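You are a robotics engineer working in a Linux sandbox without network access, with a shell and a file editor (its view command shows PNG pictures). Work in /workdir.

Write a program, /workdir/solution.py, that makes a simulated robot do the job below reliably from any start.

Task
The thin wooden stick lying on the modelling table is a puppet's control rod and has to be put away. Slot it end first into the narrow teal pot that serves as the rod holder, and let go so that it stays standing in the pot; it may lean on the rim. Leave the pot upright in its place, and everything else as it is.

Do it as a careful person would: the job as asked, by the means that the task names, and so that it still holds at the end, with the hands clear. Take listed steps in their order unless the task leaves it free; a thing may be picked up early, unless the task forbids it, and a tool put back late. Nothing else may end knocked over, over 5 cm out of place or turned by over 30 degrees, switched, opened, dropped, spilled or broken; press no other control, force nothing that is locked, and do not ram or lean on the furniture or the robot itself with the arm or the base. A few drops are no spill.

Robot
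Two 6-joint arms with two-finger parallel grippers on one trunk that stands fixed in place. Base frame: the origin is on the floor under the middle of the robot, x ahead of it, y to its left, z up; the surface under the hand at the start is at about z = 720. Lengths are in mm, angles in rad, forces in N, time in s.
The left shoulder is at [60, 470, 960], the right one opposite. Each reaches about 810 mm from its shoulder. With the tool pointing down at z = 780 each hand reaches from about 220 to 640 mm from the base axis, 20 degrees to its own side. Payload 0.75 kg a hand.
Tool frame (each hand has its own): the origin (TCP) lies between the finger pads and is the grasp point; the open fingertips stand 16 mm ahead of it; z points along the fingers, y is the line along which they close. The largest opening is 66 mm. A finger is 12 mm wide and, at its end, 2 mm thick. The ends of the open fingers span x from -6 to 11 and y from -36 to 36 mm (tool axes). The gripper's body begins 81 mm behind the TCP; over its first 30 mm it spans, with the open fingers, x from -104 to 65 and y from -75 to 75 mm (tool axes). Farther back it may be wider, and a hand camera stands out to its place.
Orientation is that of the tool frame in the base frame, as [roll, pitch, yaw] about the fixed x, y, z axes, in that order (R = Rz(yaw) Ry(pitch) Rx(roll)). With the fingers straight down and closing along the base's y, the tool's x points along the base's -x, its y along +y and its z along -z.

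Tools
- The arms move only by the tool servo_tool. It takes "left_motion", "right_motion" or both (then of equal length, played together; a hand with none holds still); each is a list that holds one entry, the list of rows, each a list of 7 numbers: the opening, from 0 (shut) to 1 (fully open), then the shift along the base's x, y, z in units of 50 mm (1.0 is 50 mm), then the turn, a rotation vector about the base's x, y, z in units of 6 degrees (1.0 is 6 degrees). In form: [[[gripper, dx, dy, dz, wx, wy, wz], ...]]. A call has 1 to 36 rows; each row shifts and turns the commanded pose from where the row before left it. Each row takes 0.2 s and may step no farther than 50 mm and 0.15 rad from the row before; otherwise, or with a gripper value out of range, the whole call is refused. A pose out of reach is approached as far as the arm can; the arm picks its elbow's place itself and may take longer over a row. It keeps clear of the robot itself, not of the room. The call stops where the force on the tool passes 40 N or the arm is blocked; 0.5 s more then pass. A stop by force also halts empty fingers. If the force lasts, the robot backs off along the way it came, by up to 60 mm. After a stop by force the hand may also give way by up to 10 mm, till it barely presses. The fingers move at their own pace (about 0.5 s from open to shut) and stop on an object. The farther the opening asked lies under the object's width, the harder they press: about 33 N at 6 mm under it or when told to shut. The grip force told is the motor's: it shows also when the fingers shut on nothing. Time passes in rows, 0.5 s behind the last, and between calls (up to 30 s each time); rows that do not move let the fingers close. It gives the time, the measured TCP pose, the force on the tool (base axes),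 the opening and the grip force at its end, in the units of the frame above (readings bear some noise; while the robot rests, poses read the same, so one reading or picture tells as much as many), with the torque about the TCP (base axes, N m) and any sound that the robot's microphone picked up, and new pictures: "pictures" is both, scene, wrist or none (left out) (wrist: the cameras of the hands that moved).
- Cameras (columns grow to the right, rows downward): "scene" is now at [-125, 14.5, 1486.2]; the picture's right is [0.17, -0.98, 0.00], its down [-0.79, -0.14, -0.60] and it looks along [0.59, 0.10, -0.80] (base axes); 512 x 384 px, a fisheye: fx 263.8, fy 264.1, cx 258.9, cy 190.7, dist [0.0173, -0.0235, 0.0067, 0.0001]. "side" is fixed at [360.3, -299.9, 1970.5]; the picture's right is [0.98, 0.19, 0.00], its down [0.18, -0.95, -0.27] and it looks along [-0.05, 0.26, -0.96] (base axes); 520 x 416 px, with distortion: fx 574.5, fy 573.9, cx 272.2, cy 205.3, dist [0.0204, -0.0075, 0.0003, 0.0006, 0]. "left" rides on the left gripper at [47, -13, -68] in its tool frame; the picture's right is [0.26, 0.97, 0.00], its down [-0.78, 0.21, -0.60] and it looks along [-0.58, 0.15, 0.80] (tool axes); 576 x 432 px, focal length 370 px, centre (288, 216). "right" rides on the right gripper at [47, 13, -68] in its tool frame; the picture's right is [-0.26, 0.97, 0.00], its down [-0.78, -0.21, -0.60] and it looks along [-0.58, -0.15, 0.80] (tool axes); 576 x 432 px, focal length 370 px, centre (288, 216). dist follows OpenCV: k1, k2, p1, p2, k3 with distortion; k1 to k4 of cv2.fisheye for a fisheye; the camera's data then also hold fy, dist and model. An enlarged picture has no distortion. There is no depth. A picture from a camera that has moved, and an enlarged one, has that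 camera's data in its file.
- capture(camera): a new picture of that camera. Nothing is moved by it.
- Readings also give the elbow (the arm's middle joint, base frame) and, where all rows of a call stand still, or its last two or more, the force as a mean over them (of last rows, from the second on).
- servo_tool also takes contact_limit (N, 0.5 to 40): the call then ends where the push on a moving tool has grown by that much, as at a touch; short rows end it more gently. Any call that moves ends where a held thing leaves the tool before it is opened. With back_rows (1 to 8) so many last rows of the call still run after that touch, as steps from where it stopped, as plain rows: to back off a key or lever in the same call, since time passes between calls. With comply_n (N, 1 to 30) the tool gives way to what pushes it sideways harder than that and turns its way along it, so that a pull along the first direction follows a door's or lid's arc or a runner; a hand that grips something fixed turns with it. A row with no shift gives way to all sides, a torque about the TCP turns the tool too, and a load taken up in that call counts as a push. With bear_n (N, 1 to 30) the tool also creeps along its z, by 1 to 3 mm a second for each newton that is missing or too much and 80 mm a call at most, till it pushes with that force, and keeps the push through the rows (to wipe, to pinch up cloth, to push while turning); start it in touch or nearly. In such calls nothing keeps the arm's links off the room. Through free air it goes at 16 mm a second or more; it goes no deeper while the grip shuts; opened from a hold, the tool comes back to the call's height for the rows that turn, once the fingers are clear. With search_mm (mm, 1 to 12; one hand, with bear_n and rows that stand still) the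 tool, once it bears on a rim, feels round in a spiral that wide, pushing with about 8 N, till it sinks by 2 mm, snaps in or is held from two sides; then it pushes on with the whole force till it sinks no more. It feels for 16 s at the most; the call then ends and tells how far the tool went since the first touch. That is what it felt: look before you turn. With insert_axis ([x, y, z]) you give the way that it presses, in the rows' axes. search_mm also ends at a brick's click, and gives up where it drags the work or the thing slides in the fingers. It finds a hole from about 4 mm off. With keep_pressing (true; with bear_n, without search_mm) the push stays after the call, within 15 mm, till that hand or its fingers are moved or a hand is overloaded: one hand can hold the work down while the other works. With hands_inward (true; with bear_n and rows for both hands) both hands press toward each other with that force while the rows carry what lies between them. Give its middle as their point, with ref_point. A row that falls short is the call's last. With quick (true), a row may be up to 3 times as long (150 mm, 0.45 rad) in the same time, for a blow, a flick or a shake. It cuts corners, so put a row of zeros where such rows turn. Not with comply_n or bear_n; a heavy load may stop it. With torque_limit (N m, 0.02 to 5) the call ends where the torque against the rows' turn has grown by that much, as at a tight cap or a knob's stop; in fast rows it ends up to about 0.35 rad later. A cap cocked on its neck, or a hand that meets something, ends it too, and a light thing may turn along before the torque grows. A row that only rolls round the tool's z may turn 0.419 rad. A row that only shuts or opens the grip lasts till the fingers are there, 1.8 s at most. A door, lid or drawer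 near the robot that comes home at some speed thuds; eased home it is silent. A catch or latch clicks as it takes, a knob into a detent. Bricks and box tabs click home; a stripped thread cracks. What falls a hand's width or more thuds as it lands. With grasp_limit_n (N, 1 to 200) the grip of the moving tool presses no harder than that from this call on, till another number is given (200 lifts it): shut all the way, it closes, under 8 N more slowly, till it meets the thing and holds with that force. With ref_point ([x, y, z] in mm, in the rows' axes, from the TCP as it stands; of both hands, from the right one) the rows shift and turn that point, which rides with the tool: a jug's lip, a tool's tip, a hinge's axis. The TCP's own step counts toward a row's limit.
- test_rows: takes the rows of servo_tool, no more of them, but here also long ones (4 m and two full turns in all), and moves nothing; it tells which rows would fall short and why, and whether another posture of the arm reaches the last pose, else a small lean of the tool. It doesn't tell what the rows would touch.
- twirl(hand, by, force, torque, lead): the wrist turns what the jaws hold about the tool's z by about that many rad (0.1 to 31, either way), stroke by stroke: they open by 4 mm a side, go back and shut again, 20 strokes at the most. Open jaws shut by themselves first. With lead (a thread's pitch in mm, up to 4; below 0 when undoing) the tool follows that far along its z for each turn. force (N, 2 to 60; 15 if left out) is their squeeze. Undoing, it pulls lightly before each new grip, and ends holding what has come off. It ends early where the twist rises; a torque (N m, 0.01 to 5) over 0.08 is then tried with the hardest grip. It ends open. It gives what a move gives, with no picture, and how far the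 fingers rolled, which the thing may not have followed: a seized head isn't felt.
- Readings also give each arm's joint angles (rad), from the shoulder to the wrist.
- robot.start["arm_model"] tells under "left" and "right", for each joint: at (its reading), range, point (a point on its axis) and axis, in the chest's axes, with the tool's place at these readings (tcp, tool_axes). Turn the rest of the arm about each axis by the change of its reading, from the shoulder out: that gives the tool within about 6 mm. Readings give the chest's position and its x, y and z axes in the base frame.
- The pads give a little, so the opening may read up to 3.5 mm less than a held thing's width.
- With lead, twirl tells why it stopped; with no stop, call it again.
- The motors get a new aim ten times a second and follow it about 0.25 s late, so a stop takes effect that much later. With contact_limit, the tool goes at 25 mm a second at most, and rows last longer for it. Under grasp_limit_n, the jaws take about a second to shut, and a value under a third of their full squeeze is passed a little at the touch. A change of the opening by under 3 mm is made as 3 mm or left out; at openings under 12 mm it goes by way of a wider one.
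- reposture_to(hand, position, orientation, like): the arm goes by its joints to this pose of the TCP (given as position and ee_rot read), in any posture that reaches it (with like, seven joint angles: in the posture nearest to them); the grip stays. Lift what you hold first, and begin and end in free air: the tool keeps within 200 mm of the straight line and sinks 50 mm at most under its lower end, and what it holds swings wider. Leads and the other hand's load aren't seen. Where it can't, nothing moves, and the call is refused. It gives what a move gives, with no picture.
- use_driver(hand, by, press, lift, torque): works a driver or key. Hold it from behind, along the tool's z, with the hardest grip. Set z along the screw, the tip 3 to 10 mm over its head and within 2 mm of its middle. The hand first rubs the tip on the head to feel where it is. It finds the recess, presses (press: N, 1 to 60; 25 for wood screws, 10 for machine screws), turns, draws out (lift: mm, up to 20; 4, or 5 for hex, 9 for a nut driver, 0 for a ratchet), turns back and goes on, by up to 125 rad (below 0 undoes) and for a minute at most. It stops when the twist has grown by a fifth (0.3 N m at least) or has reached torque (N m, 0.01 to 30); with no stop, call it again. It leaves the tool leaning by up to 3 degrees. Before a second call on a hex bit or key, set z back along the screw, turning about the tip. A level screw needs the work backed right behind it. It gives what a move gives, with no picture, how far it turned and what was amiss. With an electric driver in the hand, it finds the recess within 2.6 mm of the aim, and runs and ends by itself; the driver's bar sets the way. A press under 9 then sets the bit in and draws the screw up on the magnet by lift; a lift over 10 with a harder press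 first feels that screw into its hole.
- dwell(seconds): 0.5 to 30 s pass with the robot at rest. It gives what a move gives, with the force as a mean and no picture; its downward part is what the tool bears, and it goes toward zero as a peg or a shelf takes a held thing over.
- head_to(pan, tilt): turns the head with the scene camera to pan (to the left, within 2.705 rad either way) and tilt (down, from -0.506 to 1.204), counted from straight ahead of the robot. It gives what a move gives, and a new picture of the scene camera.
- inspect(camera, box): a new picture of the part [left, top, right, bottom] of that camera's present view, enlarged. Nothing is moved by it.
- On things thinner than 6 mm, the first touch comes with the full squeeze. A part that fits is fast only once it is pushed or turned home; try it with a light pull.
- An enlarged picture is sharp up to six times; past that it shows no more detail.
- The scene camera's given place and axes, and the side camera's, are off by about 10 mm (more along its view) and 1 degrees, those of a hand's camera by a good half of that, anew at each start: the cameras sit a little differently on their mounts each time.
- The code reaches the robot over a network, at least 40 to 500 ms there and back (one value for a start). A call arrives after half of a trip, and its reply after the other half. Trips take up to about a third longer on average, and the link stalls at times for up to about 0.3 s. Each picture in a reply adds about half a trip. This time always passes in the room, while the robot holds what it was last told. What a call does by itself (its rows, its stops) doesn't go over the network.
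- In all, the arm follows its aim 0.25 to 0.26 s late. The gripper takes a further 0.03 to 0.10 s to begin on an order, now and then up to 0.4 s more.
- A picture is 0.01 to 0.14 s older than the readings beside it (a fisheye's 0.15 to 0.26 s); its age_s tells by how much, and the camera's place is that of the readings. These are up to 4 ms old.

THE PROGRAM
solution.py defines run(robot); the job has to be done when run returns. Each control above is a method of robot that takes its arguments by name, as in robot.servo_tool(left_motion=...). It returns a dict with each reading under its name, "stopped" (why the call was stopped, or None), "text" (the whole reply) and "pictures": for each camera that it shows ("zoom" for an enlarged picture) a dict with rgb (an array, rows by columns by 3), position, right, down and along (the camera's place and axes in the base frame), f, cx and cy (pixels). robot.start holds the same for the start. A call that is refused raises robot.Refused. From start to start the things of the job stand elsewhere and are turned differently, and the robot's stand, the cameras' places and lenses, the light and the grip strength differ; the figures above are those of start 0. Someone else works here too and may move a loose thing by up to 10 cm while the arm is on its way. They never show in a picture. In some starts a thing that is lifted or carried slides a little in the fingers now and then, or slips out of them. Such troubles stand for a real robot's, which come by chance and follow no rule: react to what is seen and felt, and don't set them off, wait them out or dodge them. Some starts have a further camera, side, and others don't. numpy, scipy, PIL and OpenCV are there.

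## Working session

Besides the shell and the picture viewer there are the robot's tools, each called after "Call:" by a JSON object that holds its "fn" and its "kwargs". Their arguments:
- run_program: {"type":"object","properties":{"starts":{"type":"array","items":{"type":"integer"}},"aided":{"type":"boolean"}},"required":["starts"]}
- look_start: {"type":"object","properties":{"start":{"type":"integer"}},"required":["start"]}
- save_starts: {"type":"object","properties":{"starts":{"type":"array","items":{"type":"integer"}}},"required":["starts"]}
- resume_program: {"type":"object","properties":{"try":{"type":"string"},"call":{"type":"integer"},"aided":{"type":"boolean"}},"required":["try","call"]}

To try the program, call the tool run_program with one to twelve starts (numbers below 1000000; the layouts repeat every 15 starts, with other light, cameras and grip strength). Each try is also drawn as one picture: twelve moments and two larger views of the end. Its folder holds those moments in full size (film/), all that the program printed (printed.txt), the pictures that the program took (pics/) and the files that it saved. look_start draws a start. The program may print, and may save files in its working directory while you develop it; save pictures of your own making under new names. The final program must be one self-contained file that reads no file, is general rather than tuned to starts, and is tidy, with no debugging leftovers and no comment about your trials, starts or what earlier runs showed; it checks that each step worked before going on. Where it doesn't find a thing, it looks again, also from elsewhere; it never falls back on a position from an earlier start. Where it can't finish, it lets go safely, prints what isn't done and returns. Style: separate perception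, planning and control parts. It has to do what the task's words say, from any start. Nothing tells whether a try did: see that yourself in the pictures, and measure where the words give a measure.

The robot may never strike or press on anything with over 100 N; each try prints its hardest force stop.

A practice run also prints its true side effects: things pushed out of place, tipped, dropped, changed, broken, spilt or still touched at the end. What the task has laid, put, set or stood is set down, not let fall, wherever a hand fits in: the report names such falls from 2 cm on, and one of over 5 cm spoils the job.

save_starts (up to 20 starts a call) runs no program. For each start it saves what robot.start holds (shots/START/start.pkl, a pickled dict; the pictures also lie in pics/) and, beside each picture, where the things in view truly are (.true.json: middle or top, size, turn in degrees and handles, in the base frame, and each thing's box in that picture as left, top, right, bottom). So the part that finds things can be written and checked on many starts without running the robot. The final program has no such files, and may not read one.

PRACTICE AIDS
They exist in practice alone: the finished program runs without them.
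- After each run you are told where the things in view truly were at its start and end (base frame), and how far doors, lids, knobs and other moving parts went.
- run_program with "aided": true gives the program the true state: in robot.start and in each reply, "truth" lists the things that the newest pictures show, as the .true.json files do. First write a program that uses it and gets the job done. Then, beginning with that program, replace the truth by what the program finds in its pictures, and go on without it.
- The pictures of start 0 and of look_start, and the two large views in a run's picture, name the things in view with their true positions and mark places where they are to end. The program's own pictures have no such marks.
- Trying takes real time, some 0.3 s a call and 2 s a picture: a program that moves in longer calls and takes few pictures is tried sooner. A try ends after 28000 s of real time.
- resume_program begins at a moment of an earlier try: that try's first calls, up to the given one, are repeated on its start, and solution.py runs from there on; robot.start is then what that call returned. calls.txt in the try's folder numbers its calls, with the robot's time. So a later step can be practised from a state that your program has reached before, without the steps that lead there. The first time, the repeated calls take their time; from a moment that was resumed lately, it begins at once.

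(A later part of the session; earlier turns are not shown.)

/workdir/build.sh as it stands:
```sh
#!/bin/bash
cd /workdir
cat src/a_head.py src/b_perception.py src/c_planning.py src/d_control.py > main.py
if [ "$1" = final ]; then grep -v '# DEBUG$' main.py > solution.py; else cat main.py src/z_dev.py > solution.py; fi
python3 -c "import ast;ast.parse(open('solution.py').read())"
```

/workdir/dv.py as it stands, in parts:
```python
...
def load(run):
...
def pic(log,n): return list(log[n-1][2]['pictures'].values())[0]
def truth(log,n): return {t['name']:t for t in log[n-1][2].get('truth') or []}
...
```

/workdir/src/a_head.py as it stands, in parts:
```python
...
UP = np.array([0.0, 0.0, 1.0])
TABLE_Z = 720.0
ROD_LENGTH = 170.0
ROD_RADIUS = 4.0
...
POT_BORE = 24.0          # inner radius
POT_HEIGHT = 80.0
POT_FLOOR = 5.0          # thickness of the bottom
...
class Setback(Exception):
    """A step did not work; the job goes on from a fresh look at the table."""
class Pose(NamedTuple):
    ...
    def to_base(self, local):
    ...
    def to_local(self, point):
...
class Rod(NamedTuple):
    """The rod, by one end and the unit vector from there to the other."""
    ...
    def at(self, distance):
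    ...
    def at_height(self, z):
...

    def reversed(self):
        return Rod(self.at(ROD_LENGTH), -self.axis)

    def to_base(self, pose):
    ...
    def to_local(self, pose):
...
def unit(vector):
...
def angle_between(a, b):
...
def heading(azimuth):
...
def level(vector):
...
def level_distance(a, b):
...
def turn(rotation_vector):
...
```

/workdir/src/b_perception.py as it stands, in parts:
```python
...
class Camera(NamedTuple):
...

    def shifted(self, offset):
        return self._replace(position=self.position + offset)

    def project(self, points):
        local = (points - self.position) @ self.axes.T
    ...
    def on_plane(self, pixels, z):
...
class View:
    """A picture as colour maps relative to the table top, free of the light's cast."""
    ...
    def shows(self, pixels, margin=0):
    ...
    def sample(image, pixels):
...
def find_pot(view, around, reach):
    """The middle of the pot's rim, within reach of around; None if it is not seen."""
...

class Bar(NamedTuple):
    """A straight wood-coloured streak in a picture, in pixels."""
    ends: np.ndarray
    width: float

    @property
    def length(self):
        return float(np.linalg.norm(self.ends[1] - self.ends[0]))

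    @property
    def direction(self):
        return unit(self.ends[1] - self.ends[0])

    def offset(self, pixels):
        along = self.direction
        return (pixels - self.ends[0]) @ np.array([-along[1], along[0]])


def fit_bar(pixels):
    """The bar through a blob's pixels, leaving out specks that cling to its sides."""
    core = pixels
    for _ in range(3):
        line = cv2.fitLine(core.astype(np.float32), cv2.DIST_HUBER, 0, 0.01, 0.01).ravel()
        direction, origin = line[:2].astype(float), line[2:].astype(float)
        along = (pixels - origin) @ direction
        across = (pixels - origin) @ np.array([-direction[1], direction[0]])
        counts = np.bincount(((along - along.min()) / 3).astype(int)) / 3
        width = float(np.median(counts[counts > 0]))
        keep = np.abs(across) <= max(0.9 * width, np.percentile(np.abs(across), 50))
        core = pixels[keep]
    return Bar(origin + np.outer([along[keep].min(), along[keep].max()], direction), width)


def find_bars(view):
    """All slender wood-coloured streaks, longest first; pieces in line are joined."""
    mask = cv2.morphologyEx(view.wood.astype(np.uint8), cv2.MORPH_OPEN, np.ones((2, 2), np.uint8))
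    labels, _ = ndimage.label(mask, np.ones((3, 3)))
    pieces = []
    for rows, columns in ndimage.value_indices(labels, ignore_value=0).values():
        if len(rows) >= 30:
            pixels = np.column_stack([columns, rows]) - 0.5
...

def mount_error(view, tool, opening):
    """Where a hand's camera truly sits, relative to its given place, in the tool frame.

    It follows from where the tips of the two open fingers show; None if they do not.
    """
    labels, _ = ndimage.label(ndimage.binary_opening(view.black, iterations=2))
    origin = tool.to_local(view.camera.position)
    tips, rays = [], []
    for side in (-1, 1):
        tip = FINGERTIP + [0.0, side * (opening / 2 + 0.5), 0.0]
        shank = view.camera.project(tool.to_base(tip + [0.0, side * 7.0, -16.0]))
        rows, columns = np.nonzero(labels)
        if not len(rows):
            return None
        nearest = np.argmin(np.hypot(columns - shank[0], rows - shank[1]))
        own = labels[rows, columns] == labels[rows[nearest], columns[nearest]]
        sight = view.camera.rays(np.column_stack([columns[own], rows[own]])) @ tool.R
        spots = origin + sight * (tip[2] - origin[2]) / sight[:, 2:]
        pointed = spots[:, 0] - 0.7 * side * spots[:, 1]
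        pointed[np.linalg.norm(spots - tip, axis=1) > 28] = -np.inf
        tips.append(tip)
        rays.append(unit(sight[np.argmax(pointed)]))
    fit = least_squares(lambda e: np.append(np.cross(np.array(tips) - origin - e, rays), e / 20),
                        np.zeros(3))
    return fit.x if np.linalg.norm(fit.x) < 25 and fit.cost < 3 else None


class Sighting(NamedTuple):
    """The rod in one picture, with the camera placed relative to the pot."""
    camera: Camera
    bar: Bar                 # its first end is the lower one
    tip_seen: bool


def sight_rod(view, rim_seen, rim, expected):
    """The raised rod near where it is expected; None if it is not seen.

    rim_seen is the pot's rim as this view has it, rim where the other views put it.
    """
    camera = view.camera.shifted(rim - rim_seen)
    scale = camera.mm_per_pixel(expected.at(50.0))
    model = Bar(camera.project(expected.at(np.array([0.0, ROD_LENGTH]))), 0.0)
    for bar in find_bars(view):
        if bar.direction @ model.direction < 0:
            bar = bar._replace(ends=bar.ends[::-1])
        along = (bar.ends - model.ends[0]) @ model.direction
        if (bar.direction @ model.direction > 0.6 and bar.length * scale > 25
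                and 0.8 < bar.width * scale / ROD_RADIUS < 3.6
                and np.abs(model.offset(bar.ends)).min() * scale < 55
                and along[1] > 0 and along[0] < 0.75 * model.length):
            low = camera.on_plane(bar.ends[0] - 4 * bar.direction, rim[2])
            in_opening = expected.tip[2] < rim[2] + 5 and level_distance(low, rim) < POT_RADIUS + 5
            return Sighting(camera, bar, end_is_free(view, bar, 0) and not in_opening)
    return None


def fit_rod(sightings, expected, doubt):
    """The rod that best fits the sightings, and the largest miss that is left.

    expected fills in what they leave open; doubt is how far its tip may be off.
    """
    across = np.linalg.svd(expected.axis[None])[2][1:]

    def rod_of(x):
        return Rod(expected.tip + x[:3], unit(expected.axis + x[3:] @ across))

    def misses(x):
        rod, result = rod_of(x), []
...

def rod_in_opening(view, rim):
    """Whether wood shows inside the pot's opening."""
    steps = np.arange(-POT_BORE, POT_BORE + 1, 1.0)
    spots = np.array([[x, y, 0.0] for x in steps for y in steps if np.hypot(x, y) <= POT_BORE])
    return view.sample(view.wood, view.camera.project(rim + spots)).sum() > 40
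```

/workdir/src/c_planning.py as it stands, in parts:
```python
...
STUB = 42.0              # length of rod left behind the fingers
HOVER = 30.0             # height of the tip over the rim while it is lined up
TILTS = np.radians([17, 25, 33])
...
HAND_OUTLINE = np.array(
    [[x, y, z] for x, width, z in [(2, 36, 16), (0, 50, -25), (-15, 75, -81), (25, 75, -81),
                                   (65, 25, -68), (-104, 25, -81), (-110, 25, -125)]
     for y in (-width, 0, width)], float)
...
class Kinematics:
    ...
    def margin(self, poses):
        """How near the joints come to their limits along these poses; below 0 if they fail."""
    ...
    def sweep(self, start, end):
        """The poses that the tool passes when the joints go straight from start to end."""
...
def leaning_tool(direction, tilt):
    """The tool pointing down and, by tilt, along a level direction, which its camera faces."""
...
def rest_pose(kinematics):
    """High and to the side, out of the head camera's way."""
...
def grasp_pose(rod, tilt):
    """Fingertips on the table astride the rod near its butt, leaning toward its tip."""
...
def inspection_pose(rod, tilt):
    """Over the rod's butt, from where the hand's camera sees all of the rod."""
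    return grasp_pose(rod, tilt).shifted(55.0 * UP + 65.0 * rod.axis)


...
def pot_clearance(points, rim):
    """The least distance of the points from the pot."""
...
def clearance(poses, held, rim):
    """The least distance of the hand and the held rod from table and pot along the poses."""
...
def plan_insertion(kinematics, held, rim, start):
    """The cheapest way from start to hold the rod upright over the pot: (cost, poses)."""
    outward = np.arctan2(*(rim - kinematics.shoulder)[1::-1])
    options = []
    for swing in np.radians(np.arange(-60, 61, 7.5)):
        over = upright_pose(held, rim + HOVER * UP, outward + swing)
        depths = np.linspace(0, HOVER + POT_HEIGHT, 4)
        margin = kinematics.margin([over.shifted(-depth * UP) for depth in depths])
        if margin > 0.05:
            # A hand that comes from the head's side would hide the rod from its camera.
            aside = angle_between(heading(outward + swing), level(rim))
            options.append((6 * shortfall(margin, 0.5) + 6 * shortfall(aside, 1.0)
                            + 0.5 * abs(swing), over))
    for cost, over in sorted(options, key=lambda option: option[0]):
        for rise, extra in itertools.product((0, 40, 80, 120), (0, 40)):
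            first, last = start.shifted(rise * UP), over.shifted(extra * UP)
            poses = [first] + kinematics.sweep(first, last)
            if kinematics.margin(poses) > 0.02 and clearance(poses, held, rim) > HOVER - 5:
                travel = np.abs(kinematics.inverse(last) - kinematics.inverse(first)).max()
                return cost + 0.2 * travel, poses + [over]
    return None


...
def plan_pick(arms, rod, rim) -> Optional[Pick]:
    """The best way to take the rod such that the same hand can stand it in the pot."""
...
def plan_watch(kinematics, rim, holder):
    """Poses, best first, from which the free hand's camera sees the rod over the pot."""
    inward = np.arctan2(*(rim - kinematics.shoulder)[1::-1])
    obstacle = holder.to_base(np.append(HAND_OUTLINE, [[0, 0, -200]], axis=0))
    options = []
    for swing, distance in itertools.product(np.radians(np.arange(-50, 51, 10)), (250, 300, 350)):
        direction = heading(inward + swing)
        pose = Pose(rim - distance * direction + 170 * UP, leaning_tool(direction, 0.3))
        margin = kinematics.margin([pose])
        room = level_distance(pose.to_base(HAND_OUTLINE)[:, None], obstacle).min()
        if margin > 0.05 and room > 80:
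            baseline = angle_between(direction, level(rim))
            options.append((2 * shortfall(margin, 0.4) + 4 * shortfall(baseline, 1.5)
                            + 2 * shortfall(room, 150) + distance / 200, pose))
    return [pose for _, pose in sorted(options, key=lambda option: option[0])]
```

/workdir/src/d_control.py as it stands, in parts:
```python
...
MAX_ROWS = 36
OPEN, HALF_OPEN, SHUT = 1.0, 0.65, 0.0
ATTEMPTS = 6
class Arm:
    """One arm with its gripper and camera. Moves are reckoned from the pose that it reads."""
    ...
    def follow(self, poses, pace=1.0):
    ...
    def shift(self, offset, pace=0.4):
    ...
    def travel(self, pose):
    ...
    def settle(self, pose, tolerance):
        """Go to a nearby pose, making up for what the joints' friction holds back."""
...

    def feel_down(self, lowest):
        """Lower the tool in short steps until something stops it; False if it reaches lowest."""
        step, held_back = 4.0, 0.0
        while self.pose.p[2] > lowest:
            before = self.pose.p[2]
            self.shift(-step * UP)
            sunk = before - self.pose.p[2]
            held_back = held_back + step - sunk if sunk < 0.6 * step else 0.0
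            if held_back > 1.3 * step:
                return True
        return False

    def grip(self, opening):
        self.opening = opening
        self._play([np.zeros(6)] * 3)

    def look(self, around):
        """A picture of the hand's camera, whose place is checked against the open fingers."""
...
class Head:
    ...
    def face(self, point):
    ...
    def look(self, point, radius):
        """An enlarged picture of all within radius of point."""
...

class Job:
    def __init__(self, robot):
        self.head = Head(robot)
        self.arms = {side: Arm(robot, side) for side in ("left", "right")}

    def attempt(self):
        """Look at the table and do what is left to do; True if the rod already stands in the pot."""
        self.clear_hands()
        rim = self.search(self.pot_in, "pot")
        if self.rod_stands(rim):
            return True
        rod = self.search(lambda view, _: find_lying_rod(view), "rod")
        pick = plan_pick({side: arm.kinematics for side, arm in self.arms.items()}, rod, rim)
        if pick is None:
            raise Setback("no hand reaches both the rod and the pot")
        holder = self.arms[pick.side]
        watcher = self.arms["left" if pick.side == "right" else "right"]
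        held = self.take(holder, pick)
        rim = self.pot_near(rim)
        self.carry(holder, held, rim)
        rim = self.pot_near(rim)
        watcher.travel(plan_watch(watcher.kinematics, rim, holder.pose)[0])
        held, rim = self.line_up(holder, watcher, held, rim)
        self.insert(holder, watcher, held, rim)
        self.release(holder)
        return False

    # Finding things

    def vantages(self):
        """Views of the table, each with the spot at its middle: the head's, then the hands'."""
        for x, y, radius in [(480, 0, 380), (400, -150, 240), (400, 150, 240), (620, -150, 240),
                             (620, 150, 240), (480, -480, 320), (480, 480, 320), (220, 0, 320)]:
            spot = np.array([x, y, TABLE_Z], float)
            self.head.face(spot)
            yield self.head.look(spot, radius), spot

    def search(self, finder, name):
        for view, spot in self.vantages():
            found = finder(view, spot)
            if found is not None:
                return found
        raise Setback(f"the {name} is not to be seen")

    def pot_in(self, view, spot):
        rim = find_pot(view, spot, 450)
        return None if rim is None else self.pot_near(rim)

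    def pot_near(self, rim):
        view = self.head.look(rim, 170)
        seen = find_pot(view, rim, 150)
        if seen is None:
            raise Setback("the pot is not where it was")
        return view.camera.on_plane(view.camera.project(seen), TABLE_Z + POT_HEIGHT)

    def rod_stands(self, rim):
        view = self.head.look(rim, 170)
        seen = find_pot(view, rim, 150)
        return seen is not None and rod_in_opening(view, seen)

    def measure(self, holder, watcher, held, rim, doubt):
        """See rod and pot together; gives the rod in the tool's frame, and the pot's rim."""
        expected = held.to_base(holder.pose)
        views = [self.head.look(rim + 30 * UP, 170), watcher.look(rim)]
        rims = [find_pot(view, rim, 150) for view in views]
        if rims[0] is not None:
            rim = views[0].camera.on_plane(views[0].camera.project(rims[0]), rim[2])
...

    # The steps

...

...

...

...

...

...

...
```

View /workdir/viz/a.png

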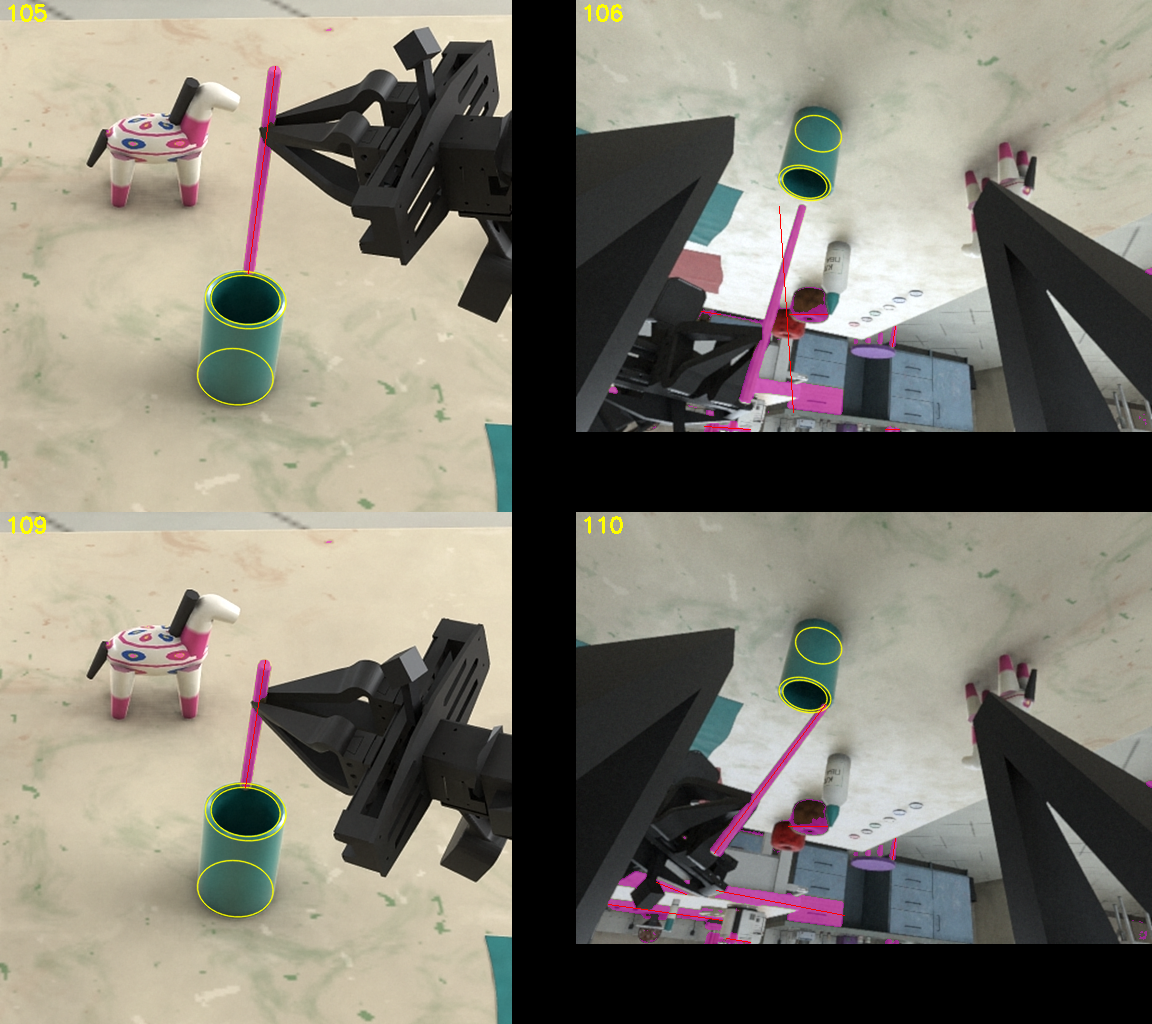

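```bash
cd /workdir; python3 - <<'E'
s=open('src/b_perception.py').read()
i=s.index('class Bar(NamedTuple)'); j=s.index('def mount_error'); k=s.index('class Sighting'); l=s.index('def rod_in_opening')
bars='''class Bar(NamedTuple):
    """A straight wood-coloured strip as thick as the rod, on the plane where it was sought."""
    ends: np.ndarray
    free: np.ndarray         # for each end: it is the rod's own, not where it goes out of sight

    @property
    def length(self):
        return float(np.linalg.norm(self.ends[1] - self.ends[0]))

    @property
    def axis(self):
        return unit(self.ends[1] - self.ends[0])

    def toward(self, direction):
        return self if self.axis @ direction >= 0 else Bar(self.ends[::-1], self.free[::-1])


def strongest_strip(spots):
    """The line (a point and a direction) with most spots on it and fewest beside it."""
    angles = np.radians(np.arange(0, 180, 1.0))
    profile = np.array([-1] * 4 + [0] * 3 + [1] * 9 + [0] * 3 + [-1] * 4, float)
    middle = spots.mean(axis=0)
    best = (-np.inf, None, None)
    for normal in heading(angles)[:, :2]:
        offsets = (spots - middle) @ normal
        first = offsets.min() - len(profile)
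        counts = np.bincount(np.round(offsets - first).astype(int)).astype(float)
        scores = ndimage.correlate1d(counts, profile, mode="constant")
        if scores.max() > best[0]:
            best = (scores.max(), middle + (first + scores.argmax()) * normal, normal)
    return best[1], np.array([-best[2][1], best[2][0]])


def find_bars(view, centre, plane, reach):
    """The bars on the plane through centre that is spanned by the two rows of plane.

    reach is how far to look along each of the two. The plane is rastered in millimetres.
    """
    def pixels_of(spots):
        return view.camera.project(centre + spots @ plane)

    def seen(mask, spots):
        pixels = pixels_of(spots)
        return (view.sample(mask, pixels) > 0.5) & view.shows(pixels)

    raster = np.stack(np.meshgrid(*[np.arange(-r, r + 1.0) for r in reach], indexing="ij"), axis=-1)
    wood = seen(view.wood, raster).astype(np.uint8)
    disc = cv2.getStructuringElement(cv2.MORPH_ELLIPSE, (19, 19))
    bulky = cv2.dilate(cv2.morphologyEx(wood, cv2.MORPH_OPEN, disc), np.ones((5, 5), np.uint8))
    spots = raster[(wood > 0) & (bulky == 0)]
    steps = np.arange(-2.0 * max(reach), 2.0 * max(reach))
    bars = []
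    for _ in range(6):
        if len(spots) < 80:
            break
        origin, direction = strongest_strip(spots)
        for _ in range(3):
            beside = np.abs((spots - origin) @ [-direction[1], direction[0]]) <= 7.5
            place = np.round((spots - origin) @ direction - steps[0]).astype(int).clip(0, len(steps) - 1)
            counts = np.bincount(place[beside], minlength=len(steps))
            filled = ndimage.uniform_filter1d(counts.astype(float), 3) >= 3
            behind_fingers = seen(view.black, origin + np.outer(steps, direction))
            runs, _ = ndimage.label(ndimage.binary_closing(filled | behind_fingers, np.ones(6)))
            own = filled & (runs == np.argmax(np.bincount(runs, weights=counts * filled)))
            members = beside & own[place]
            if members.sum() < 40:
                break
            ends = origin + np.outer(steps[own][[0, -1]], direction)
            origin = spots[members].mean(axis=0)
            direction = np.linalg.svd(spots[members] - origin, full_matrices=False)[2][0]
        else:
            ends = origin + np.outer((ends - origin) @ direction, direction)
            outward = unit(ends[1] - ends[0])
            beyond = ends[:, None] + np.multiply.outer([[-3, -5, -7], [3, 5, 7]], outward)
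            free = (view.shows(pixels_of(beyond)) & (np.abs(beyond) < reach).all(axis=-1)
                    & ~seen(view.black, beyond) & ~seen(view.wood, beyond)).all(axis=1)
            if own.sum() > 20:
                bars.append(Bar(centre + ends @ plane, free))
        spots = spots[~beside] if members.sum() < 40 else spots[~members]
    return bars


def bars_on_table(view, around, reach):
    centre = level(around) + (TABLE_Z + ROD_RADIUS) * UP
    return find_bars(view, centre, np.eye(3)[:2], (reach, reach))


def find_lying_rod(view, around, reach):
    """The rod on the table, seen from afar; None if it is not seen."""
    bars = [bar for bar in bars_on_table(view, around, reach)
            if 0.8 < bar.length / ROD_LENGTH < 1.2 and bar.free.all()]
    if not bars:
        return None
    bar = min(bars, key=lambda bar: abs(bar.length - ROD_LENGTH))
    return Rod(bar.ends.mean(axis=0) - bar.axis * ROD_LENGTH / 2, bar.axis)


def refind_lying_rod(view, expected):
    """The rod on the table from close by, and whether its butt shows; (None, False) if it is gone."""
    for bar in bars_on_table(view, expected.at(ROD_LENGTH / 2), 170):
        bar = bar.toward(expected.axis)
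        miss = np.linalg.norm(np.cross(bar.ends.mean(axis=0) - expected.tip, expected.axis))
        if bar.length > 70 and angle_between(bar.axis, expected.axis) < 0.35 and miss < 55:
            hidden = 0.0 if bar.free[1] else max(0.0, (expected.at(ROD_LENGTH) - bar.ends[1]) @ bar.axis)
            return Rod(bar.ends[1] + (hidden - ROD_LENGTH) * bar.axis, bar.axis), bool(bar.free[1])
    return None, False


'''
sight='''class Sighting(NamedTuple):
    """The raised rod in one picture. Places count from the middle of the pot's rim."""
    eye: np.ndarray
    bar: Bar                 # from its lower end to its upper one
    wobble: float            # how far the camera's axes may be off


def sight_rod(view, rim, expected, wobble):
    """The raised rod near where it is expected (counted from the rim); None if it is not seen."""
    eye = view.camera.position - rim
    across = unit(np.cross(expected.axis, eye))
    middle = expected.at(ROD_LENGTH / 2)
    for bar in find_bars(view, rim + middle, np.array([across, expected.axis]), (90, 150)):
        bar = Bar(bar.ends - rim, bar.free).toward(expected.axis)
        if bar.axis @ expected.axis > 0.7 and np.abs((bar.ends - middle) @ across).min() < 55:
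            under = bar.ends[0] - 3 * bar.axis
            at_rim = eye + (under - eye) * eye[2] / (eye[2] - under[2])
            behind_wall = abs(np.linalg.norm(at_rim) - POT_BORE) < 7 and at_rim @ level(eye) > 0
            in_pot = expected.tip[2] < 0 or behind_wall
            return Sighting(eye, Bar(bar.ends, bar.free & [not in_pot, True]), wobble)
    return None


def sighting_misses(sighting, rod):
    """By how much the rod misses the sighting's ends: sideways, and lengthwise if they are free."""
    misses = []
    for end, free, distance, sign in zip(*sighting.bar, (0.0, ROD_LENGTH), (-1, 1)):
        ray = unit(end - sighting.eye)
        across = unit(np.cross(ray, rod.axis))
        miss = end - rod.at(distance)
        misses.append(miss @ across)
        if free:
            misses.append(miss @ np.cross(across, ray) - sign * ROD_RADIUS * abs(ray @ rod.axis))
    return misses


def fit_rod(sightings, expected, doubt):
    """The rod that best fits the sightings, and the largest miss that is left.

    expected fills in what they leave open; doubt is how far its tip may be off in x, y and z.
    """
    across = np.linalg.svd(expected.axis[None])[2][1:]
    wobbles = np.repeat([sighting.wobble for sighting in sightings], 3)
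    spread = np.concatenate([doubt, [0.15, 0.15], wobbles])

    def rod_of(x):
        return Rod(expected.tip + x[:3], unit(expected.axis + x[3:5] @ across))

    def misses(x):
        return np.concatenate([sighting_misses(sighting, rod_of(x).to_base(Pose(np.zeros(3), turn(error))))
                               for sighting, error in zip(sightings, x[5:].reshape(-1, 3))])

    fit = least_squares(lambda x: np.concatenate([misses(x) / 1.5, x / spread]),
                        np.zeros(len(spread)), x_scale=spread)
    return rod_of(fit.x), float(np.abs(misses(fit.x)).max())


'''
open('src/b_perception.py','w').write(s[:i]+bars+s[j:k]+sight+s[l:])
s=open('src/a_head.py').read()
s=s.replace('''    def reversed(self):''','''    def shifted(self, offset):
        return Rod(self.tip + offset, self.axis)

    def reversed(self):''')
open('src/a_head.py','w').write(s)
s=open('src/c_planning.py').read()
s=s.replace("HOVER = 30.0             # height of the tip over the rim while it is lined up","HOVER = 45.0             # height of the tip over the rim when it arrives")
s=s.replace("clearance(poses, held, rim) > HOVER - 5","clearance(poses, held, rim) > HOVER - 10")
s=s.replace("55.0 * UP + 65.0 * rod.axis","55.0 * UP + 85.0 * rod.axis")
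s=s.replace("(250, 300, 350)","(230, 270, 320)").replace("rim - distance * direction + 170 * UP, leaning_tool(direction, 0.3)","rim - distance * direction + 240 * UP, leaning_tool(direction, 0.22)")
s+='''
def can_insert(kinematics, pose, held, rim):
    """Whether the hand can go straight down from pose till the rod stands on the pot's floor."""
    drop = held.to_base(pose).tip[2] - TABLE_Z - POT_FLOOR
    poses = [pose.shifted(-depth * UP) for depth in np.linspace(0, drop, 4)]
    hand = poses[-1].to_base(HAND_OUTLINE)
    return (kinematics.margin(poses) > 0 and pot_clearance(hand, rim) > 12
            and hand[:, 2].min() > TABLE_Z + 15)


def plan_lay_down(kinematics, pick, held, rim, start):
    """A way from start to just over the place where the rod lay, and the tool's lowest height there."""
    # The rod may have turned in the fingers; the tool leans so that it comes down level.
    tilt = np.clip(np.arcsin(-held.axis[2]), 0.0, TILTS[-1])
    away = unit(level(pick.rod.at(ROD_LENGTH / 2) - rim))
    for aside, rise in itertools.product((0, 30, 60), (0, 40, 80, 120)):
        grasp = grasp_pose(pick.rod.shifted(aside * away), tilt)
        low = held.to_base(grasp).at(np.array([0.0, ROD_LENGTH]))[:, 2].min() - ROD_RADIUS
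        down = grasp.shifted((max(TABLE_Z - low, 0.0) + 25) * UP)
        first = start.shifted(rise * UP)
        poses = [first] + kinematics.sweep(first, down.shifted((rise + 50) * UP)) + [down]
        if kinematics.margin(poses) > 0 and clearance(poses, held, rim) > 20:
            return poses, grasp.p[2] - 15
    return None

'''
open('src/c_planning.py','w').write(s)

s=open('src/d_control.py').read()
s=s.replace("OPEN, HALF_OPEN, SHUT = 1.0, 0.65, 0.0","OPEN, HALF_OPEN, SHUT = 1.0, 0.5, 0.0\nHEAD_WOBBLE, HAND_WOBBLE = 0.015, 0.07      # how far the cameras' given axes may be off")
i=s.index('    def feel_down');j=s.index('    def grip(')
s=s[:i]+'''    def feel_down(self, lowest):
        """Lower the tool in short steps till it just touches; False if it gets down to lowest."""
        step, held_back = 3.0, 0.0
        while self.pose.p[2] > lowest:
            before = self.pose.p[2]
            self.shift(-step * UP)
            sunk = before - self.pose.p[2]
            held_back = held_back + step - sunk if sunk < 0.7 * step else 0.0
            if held_back > 1.3 * step:
                # This takes the push off; the joints' friction keeps the tool where it is.
                self.shift((held_back + 3) * UP)
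                return True
        return False

'''+s[j:]
i=s.index('class Job:')
s=s[:i]+'''class Job:
    def __init__(self, robot):
        self.head = Head(robot)
        self.arms = {side: Arm(robot, side) for side in ("left", "right")}
        self.rim = None          # the middle of the pot's rim
        self.pick = None         # how the rod was taken
        self.held = None         # the rod in the frame of the tool that holds it

    @property
    def holder(self):
        return self.arms[self.pick.side]

    @property
    def watcher(self):
        return self.arms["left" if self.pick.side == "right" else "right"]

    def rod(self, pose=None):
        """The held rod, counted from the middle of the rim."""
        return self.held.to_base(pose or self.holder.pose).shifted(-self.rim)

    # Looking

    def vantages(self):
        """Views of the table, each with the spot at its middle."""
        for x, y, radius in [(480, 0, 380), (400, -150, 240), (400, 150, 240), (620, -150, 240),
                             (620, 150, 240), (480, -480, 320), (480, 480, 320), (220, 0, 320)]:
            spot = np.array([x, y, TABLE_Z], float)
            self.head.face(spot)
            yield self.head.look(spot, radius), spot

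    def search(self, finder, name):
        for view, spot in self.vantages():
            found = finder(view, spot, 450)
            if found is not None:
                return found
        raise Setback(f"the {name} is not to be seen")

    def track_pot(self):
        """Look closely at the pot; gives the view and the rim as it has it (None if not seen)."""
        view = self.head.look(self.rim + 30 * UP, 170)
        seen = find_pot(view, self.rim, 160)
        if seen is not None:
            self.rim = view.camera.on_plane(view.camera.project(seen), TABLE_Z + POT_HEIGHT)
        return view, seen

    def survey(self):
        """Find the pot, with the hands out of the way; True if the rod stands in it."""
        self.clear_hands()
        self.rim = self.search(find_pot, "pot")
        view, seen = self.track_pot()
        return seen is not None and rod_in_opening(view, seen)

    def measure(self, doubt):
        """See rod and pot together, and from that correct how the rod lies in the hand."""
        views = [(*self.track_pot(), HEAD_WOBBLE)]
        view = self.watcher.look(self.rim)
        views.append((view, find_pot(view, self.rim, 160), HAND_WOBBLE))
        expected = self.rod()
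        sightings = [sight_rod(view, seen, expected, wobble)
                     for view, seen, wobble in views if seen is not None]
        sightings = [sighting for sighting in sightings if sighting]
        if not sightings:
            raise Setback("the rod is not to be seen over the pot")
        rod, miss = fit_rod(sightings, expected, doubt)
        print("measure", [s.bar.free * 1 for s in sightings], "tip", rod.tip, "axis", rod.axis, "miss", round(miss, 1), "change", rod.tip - expected.tip, "rim", self.rim)  # DEBUG
        self.held = rod.shifted(self.rim).to_local(self.holder.pose)
        return rod

    # Moving

    def clear_hands(self):
        if self.pick and self.holder.holding:
            self.rest(self.watcher)
            self.lay_down()
        for arm in self.arms.values():
            self.rest(arm)

    @staticmethod
    def rest(arm):
        rest = rest_pose(arm.kinematics)
        if np.linalg.norm(arm.pose.p - rest.p) > 30:
            if arm.pose.p[2] < TABLE_Z + 220:
                arm.shift((TABLE_Z + 240 - arm.pose.p[2]) * UP, 1.0)
            arm.opening = OPEN
            arm.travel(rest)

    def take(self):
        """Grip the rod near its butt and lift it."""
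        rod = self.search(find_lying_rod, "rod")
        self.pick = plan_pick({side: arm.kinematics for side, arm in self.arms.items()}, rod, self.rim)
        if self.pick is None:
            raise Setback("no hand reaches both the rod and the pot")
        arm, rod, tilt = self.holder, self.pick.rod, self.pick.tilt
        print("pick", self.pick)  # DEBUG
        arm.travel(inspection_pose(rod, tilt).shifted(100 * UP))
        for _ in range(3):
            arm.settle(inspection_pose(rod, tilt), 12)
            seen, butt_shows = refind_lying_rod(arm.look(rod.at(100.0)), rod)
            if seen is None:
                raise Setback("the rod is not where it was")
            moved = np.linalg.norm(seen.at(ROD_LENGTH) - rod.at(ROD_LENGTH))
            print("inspect", butt_shows, seen.at(ROD_LENGTH), seen.axis, moved, arm.camera_error)  # DEBUG
            rod = seen if butt_shows else seen.shifted(30 * seen.axis)
            if butt_shows and moved < 40:
                break
        arm.opening = HALF_OPEN
        arm.settle(grasp_pose(rod, tilt).shifted(28 * UP), 6)
        seen, _ = refind_lying_rod(arm.look(rod.at(100.0)), rod)
        if seen is None or np.linalg.norm(seen.at(ROD_LENGTH) - rod.at(ROD_LENGTH)) > 25:
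            raise Setback("the rod is not where it was")
        print("hover", seen.at(ROD_LENGTH), seen.axis)  # DEBUG
        self.pick = self.pick._replace(rod=seen)
        grasp = grasp_pose(seen, tilt)
        arm.settle(grasp.shifted(12 * UP), 4)
        arm.feel_down(grasp.p[2] - 20)
        self.held = seen.to_local(grasp.shifted(seen.axis * ((arm.pose.p - grasp.p) @ seen.axis)))
        arm.grip(SHUT)
        if not arm.holding:
            raise Setback("the fingers have missed the rod")
        print("gripped", arm.pose.p - grasp.p, arm.width)  # DEBUG
        arm.shift(80 * UP)

    def lay_down(self):
        """Put the rod back on the table, to take it afresh or to leave it there."""
        arm = self.holder
        self.draw_out()
        plan = plan_lay_down(arm.kinematics, self.pick, self.held, self.rim, arm.pose)
        if plan is None:
            raise Setback("there is no way to lay the rod down")
        poses, lowest = plan
        arm.follow(poses, 0.7)
        arm.feel_down(lowest)
        arm.grip(HALF_OPEN)

    def draw_out(self):
        """Lift the rod clear of the pot if it is in or near it."""
        rod = self.rod()
        if rod.lean < 0.7 and rod.tip[2] < HOVER - 15 and np.linalg.norm(level(rod.tip)) < 70:
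            self.holder.shift((HOVER + 10 - rod.tip[2]) * UP)

    def carry(self):
        """Bring the rod upright over the pot, and the other hand's camera to where it sees both."""
        for _ in range(3):
            aim = self.rim
            plan = plan_insertion(self.holder.kinematics, self.held, aim, self.holder.pose)
            if plan is None:
                raise Setback("the pot is out of this hand's reach")
            self.holder.follow(plan[1])
            self.track_pot()
            if level_distance(aim, self.rim) < 25:
                break
        for pose in plan_watch(self.watcher.kinematics, self.rim, self.holder.pose)[:1]:
            self.watcher.travel(pose)

    def line_up(self):
        """Bring the tip close over the middle of the opening; False if the pot has been moved."""
        aim = self.rim
        for _ in range(8):
            rod = self.measure(np.array([25.0, 25.0, 10.0]))
            if level_distance(aim, self.rim) > 25:
                return False
            off = np.linalg.norm(level(rod.tip))
            if off < 6 and rod.lean < 0.12 and rod.tip[2] > 0:
                return True
            R = self.holder.pose.R
            if rod.lean > 0.08:
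                R = turn(0.75 * np.cross(rod.axis, UP)) @ R
            goal = Pose(self.rim + (HOVER if off > 20 or rod.lean > 0.12 else 30) * UP - R @ self.held.tip, R)
            if not can_insert(self.holder.kinematics, goal, self.held, self.rim):
                raise Setback("the rod sits badly in the fingers")
            self.holder.settle(goal, 4)
        raise Setback("the rod could not be lined up with the pot")

    def lower(self, depth):
        """Take the rod's tip down the pot's axis to this depth under the rim."""
        for _ in range(10):
            tip = self.rod().tip
            if tip[2] + depth < 3:
                return
            self.holder.shift(-0.7 * level(tip) - min(tip[2] + depth, 15.0) * UP)
        raise Setback("the rod does not go down into the pot")

    def inside(self):
        """Whether the rod is seen to pass through the opening, well clear of the rim."""
        rod = self.measure(np.array([6.0, 6.0, 8.0]))
        return np.linalg.norm(rod.at_height(0.0)) < POT_BORE - ROD_RADIUS

    def insert(self):
        """Lower the rod till it stands on the pot's floor; False if it is off the opening."""
        floor = POT_HEIGHT - POT_FLOOR
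        for depth in (-8, 25, floor - 14):
            self.lower(depth)
            if not self.inside():
                return False
        touched = self.holder.feel_down(self.holder.pose.p[2] - self.rod().tip[2] - floor - 12)
        print("touched", touched, self.rod().tip)  # DEBUG
        return self.inside() and self.rod().tip[2] < 14 - floor

    def stand(self):
        """Stand the held rod in the pot and let go."""
        for _ in range(3):
            self.carry()
            if self.line_up() and self.insert():
                self.holder.grip(OPEN)
                self.holder.shift(-100 * self.holder.pose.R[:, 2] + 20 * UP, 0.6)
                return
            self.draw_out()
            self.rest(self.watcher)
        raise Setback("the rod did not get into the pot")


def run(robot):
    job = Job(robot)
    for attempt in range(ATTEMPTS + 1):
        try:
            if job.survey():
                print("Done: the rod stands in the pot.")
                return
            if attempt < ATTEMPTS:
                job.take()
                job.stand()
        except Setback as setback:
            print(f"Setback: {setback}.")
    print("Not done: the rod does not stand in the pot.")
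'''
open('src/d_control.py','w').write(s)
E
./build.sh
cat > k5.py <<'E'
from dv import *
import time
start,log=load('003_start2')
def true_rod(t):
    s=t['stirring stick'];return np.array(s['centre']),s['tilt'],s['foot_top_z']
for n in (105,109,113):
    r=log[n-2][2];P=Pose(np.array(r['right_position']),Rotation.from_euler('xyz',r['right_ee_rot']).as_matrix())
    rod=Rod(np.array([360,-20,724.]),np.array([0,-1.,0]));held=rod.to_local(grasp_pose(rod,TILTS[0]))
    rim=np.array([563,-116.6,800]);ex=held.to_base(P).shifted(-rim);S=[]
    for m,w in ((n,.015),(n+1,.07)):
        t=time.time();v=View(pic(log,m),rim);seen=find_pot(v,rim,160);S.append(sight_rod(v,seen,ex,w));print(S[-1].bar.ends.ravel(),S[-1].bar.free,round(time.time()-t,2))
    c,tl,z=true_rod(truth(log,n));print('true',c-[547,-102,800],tl,z,'exp',ex.at(85.))
    for ss in (S,S[:1],S[1:]):
        f,miss=fit_rod(ss,ex,np.array([25,25,10.]));print('  ',f.at(85.),f.tip,np.degrees(f.lean).round(1),round(miss,1))
start,log=load('003_start0')
sp=np.array([480,0,720.])
for n in (7,8):
    t=time.time();print(find_lying_rod(View(pic(log,n),sp),sp,450),time.time()-t)
for n in (11,14): print(refind_lying_rod(View(pic(log,n),rod.at(100.)),rod))
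E
python3 k5.py
```

```text
[-22.4    4.05  47.3  -28.08   5.89 212.19] [ True  True] 0.07
[  1.92  14.39  39.53  -1.59  20.87 218.38] [ True False] 0.08
true [ -6.   0. 110.] 4 [825.0, 995.0] exp [-23.22  14.46 110.41]
   [ -6.09   1.51 114.56] [ 1.23 -0.27 29.89] 5.1 1.0
   [ -6.18   1.79 113.61] [ 0.71  0.16 28.91] 4.8 0.2
   [  2.01  -0.31 114.36] [ 4.1  -3.06 29.43] 2.3 0.1
[ -9.19   3.94  32.74 -64.72  11.52 183.67] [False  True] 0.05
[ 23.14   5.26   7.17 -50.36  21.68 229.78] [False False] 0.07
true [-11.   2.  81.] 22 [801.0, 962.0] exp [-26.53  15.59  83.11]
   [-5.91  2.61 78.86] [25.47 -1.84 -0.02] 21.9 0.2
   [-21.13   5.27  84.95] [5.52 1.74 4.32] 18.4 0.0
   [-2.87 13.99 85.01] [24.08  7.74  4.64] 19.0 0.1
[-22.43   4.07  49.06 -28.96   6.56 212.91] [False  True] 0.05
[  1.59  14.    40.35  -2.65  21.41 219.15] [ True False] 0.07
true [ -6.   0. 110.] 5 [825.0, 995.0] exp [-23.63  14.57 111.3 ]
   [ -7.55   2.22 116.86] [ 0.95 -0.05 32.31] 5.9 0.5
   [-13.24   3.2  113.25] [-13.76   2.51  28.25] 0.6 0.1
   [  1.26  -0.22 115.28] [ 3.73 -3.43 30.37] 2.7 0.1
None 0.19784164428710938
Rod(tip=array([ 349.05, -206.4 ,  724.  ]), axis=array([0., 1., 0.])) 0.14114999771118164
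(Rod(tip=array([357.67, -24.33, 724.  ]), axis=array([-0., -1.,  0.])), True)
(Rod(tip=array([358.59, -19.99, 724.  ]), axis=array([-0.01, -1.  ,  0.  ])), False)
```

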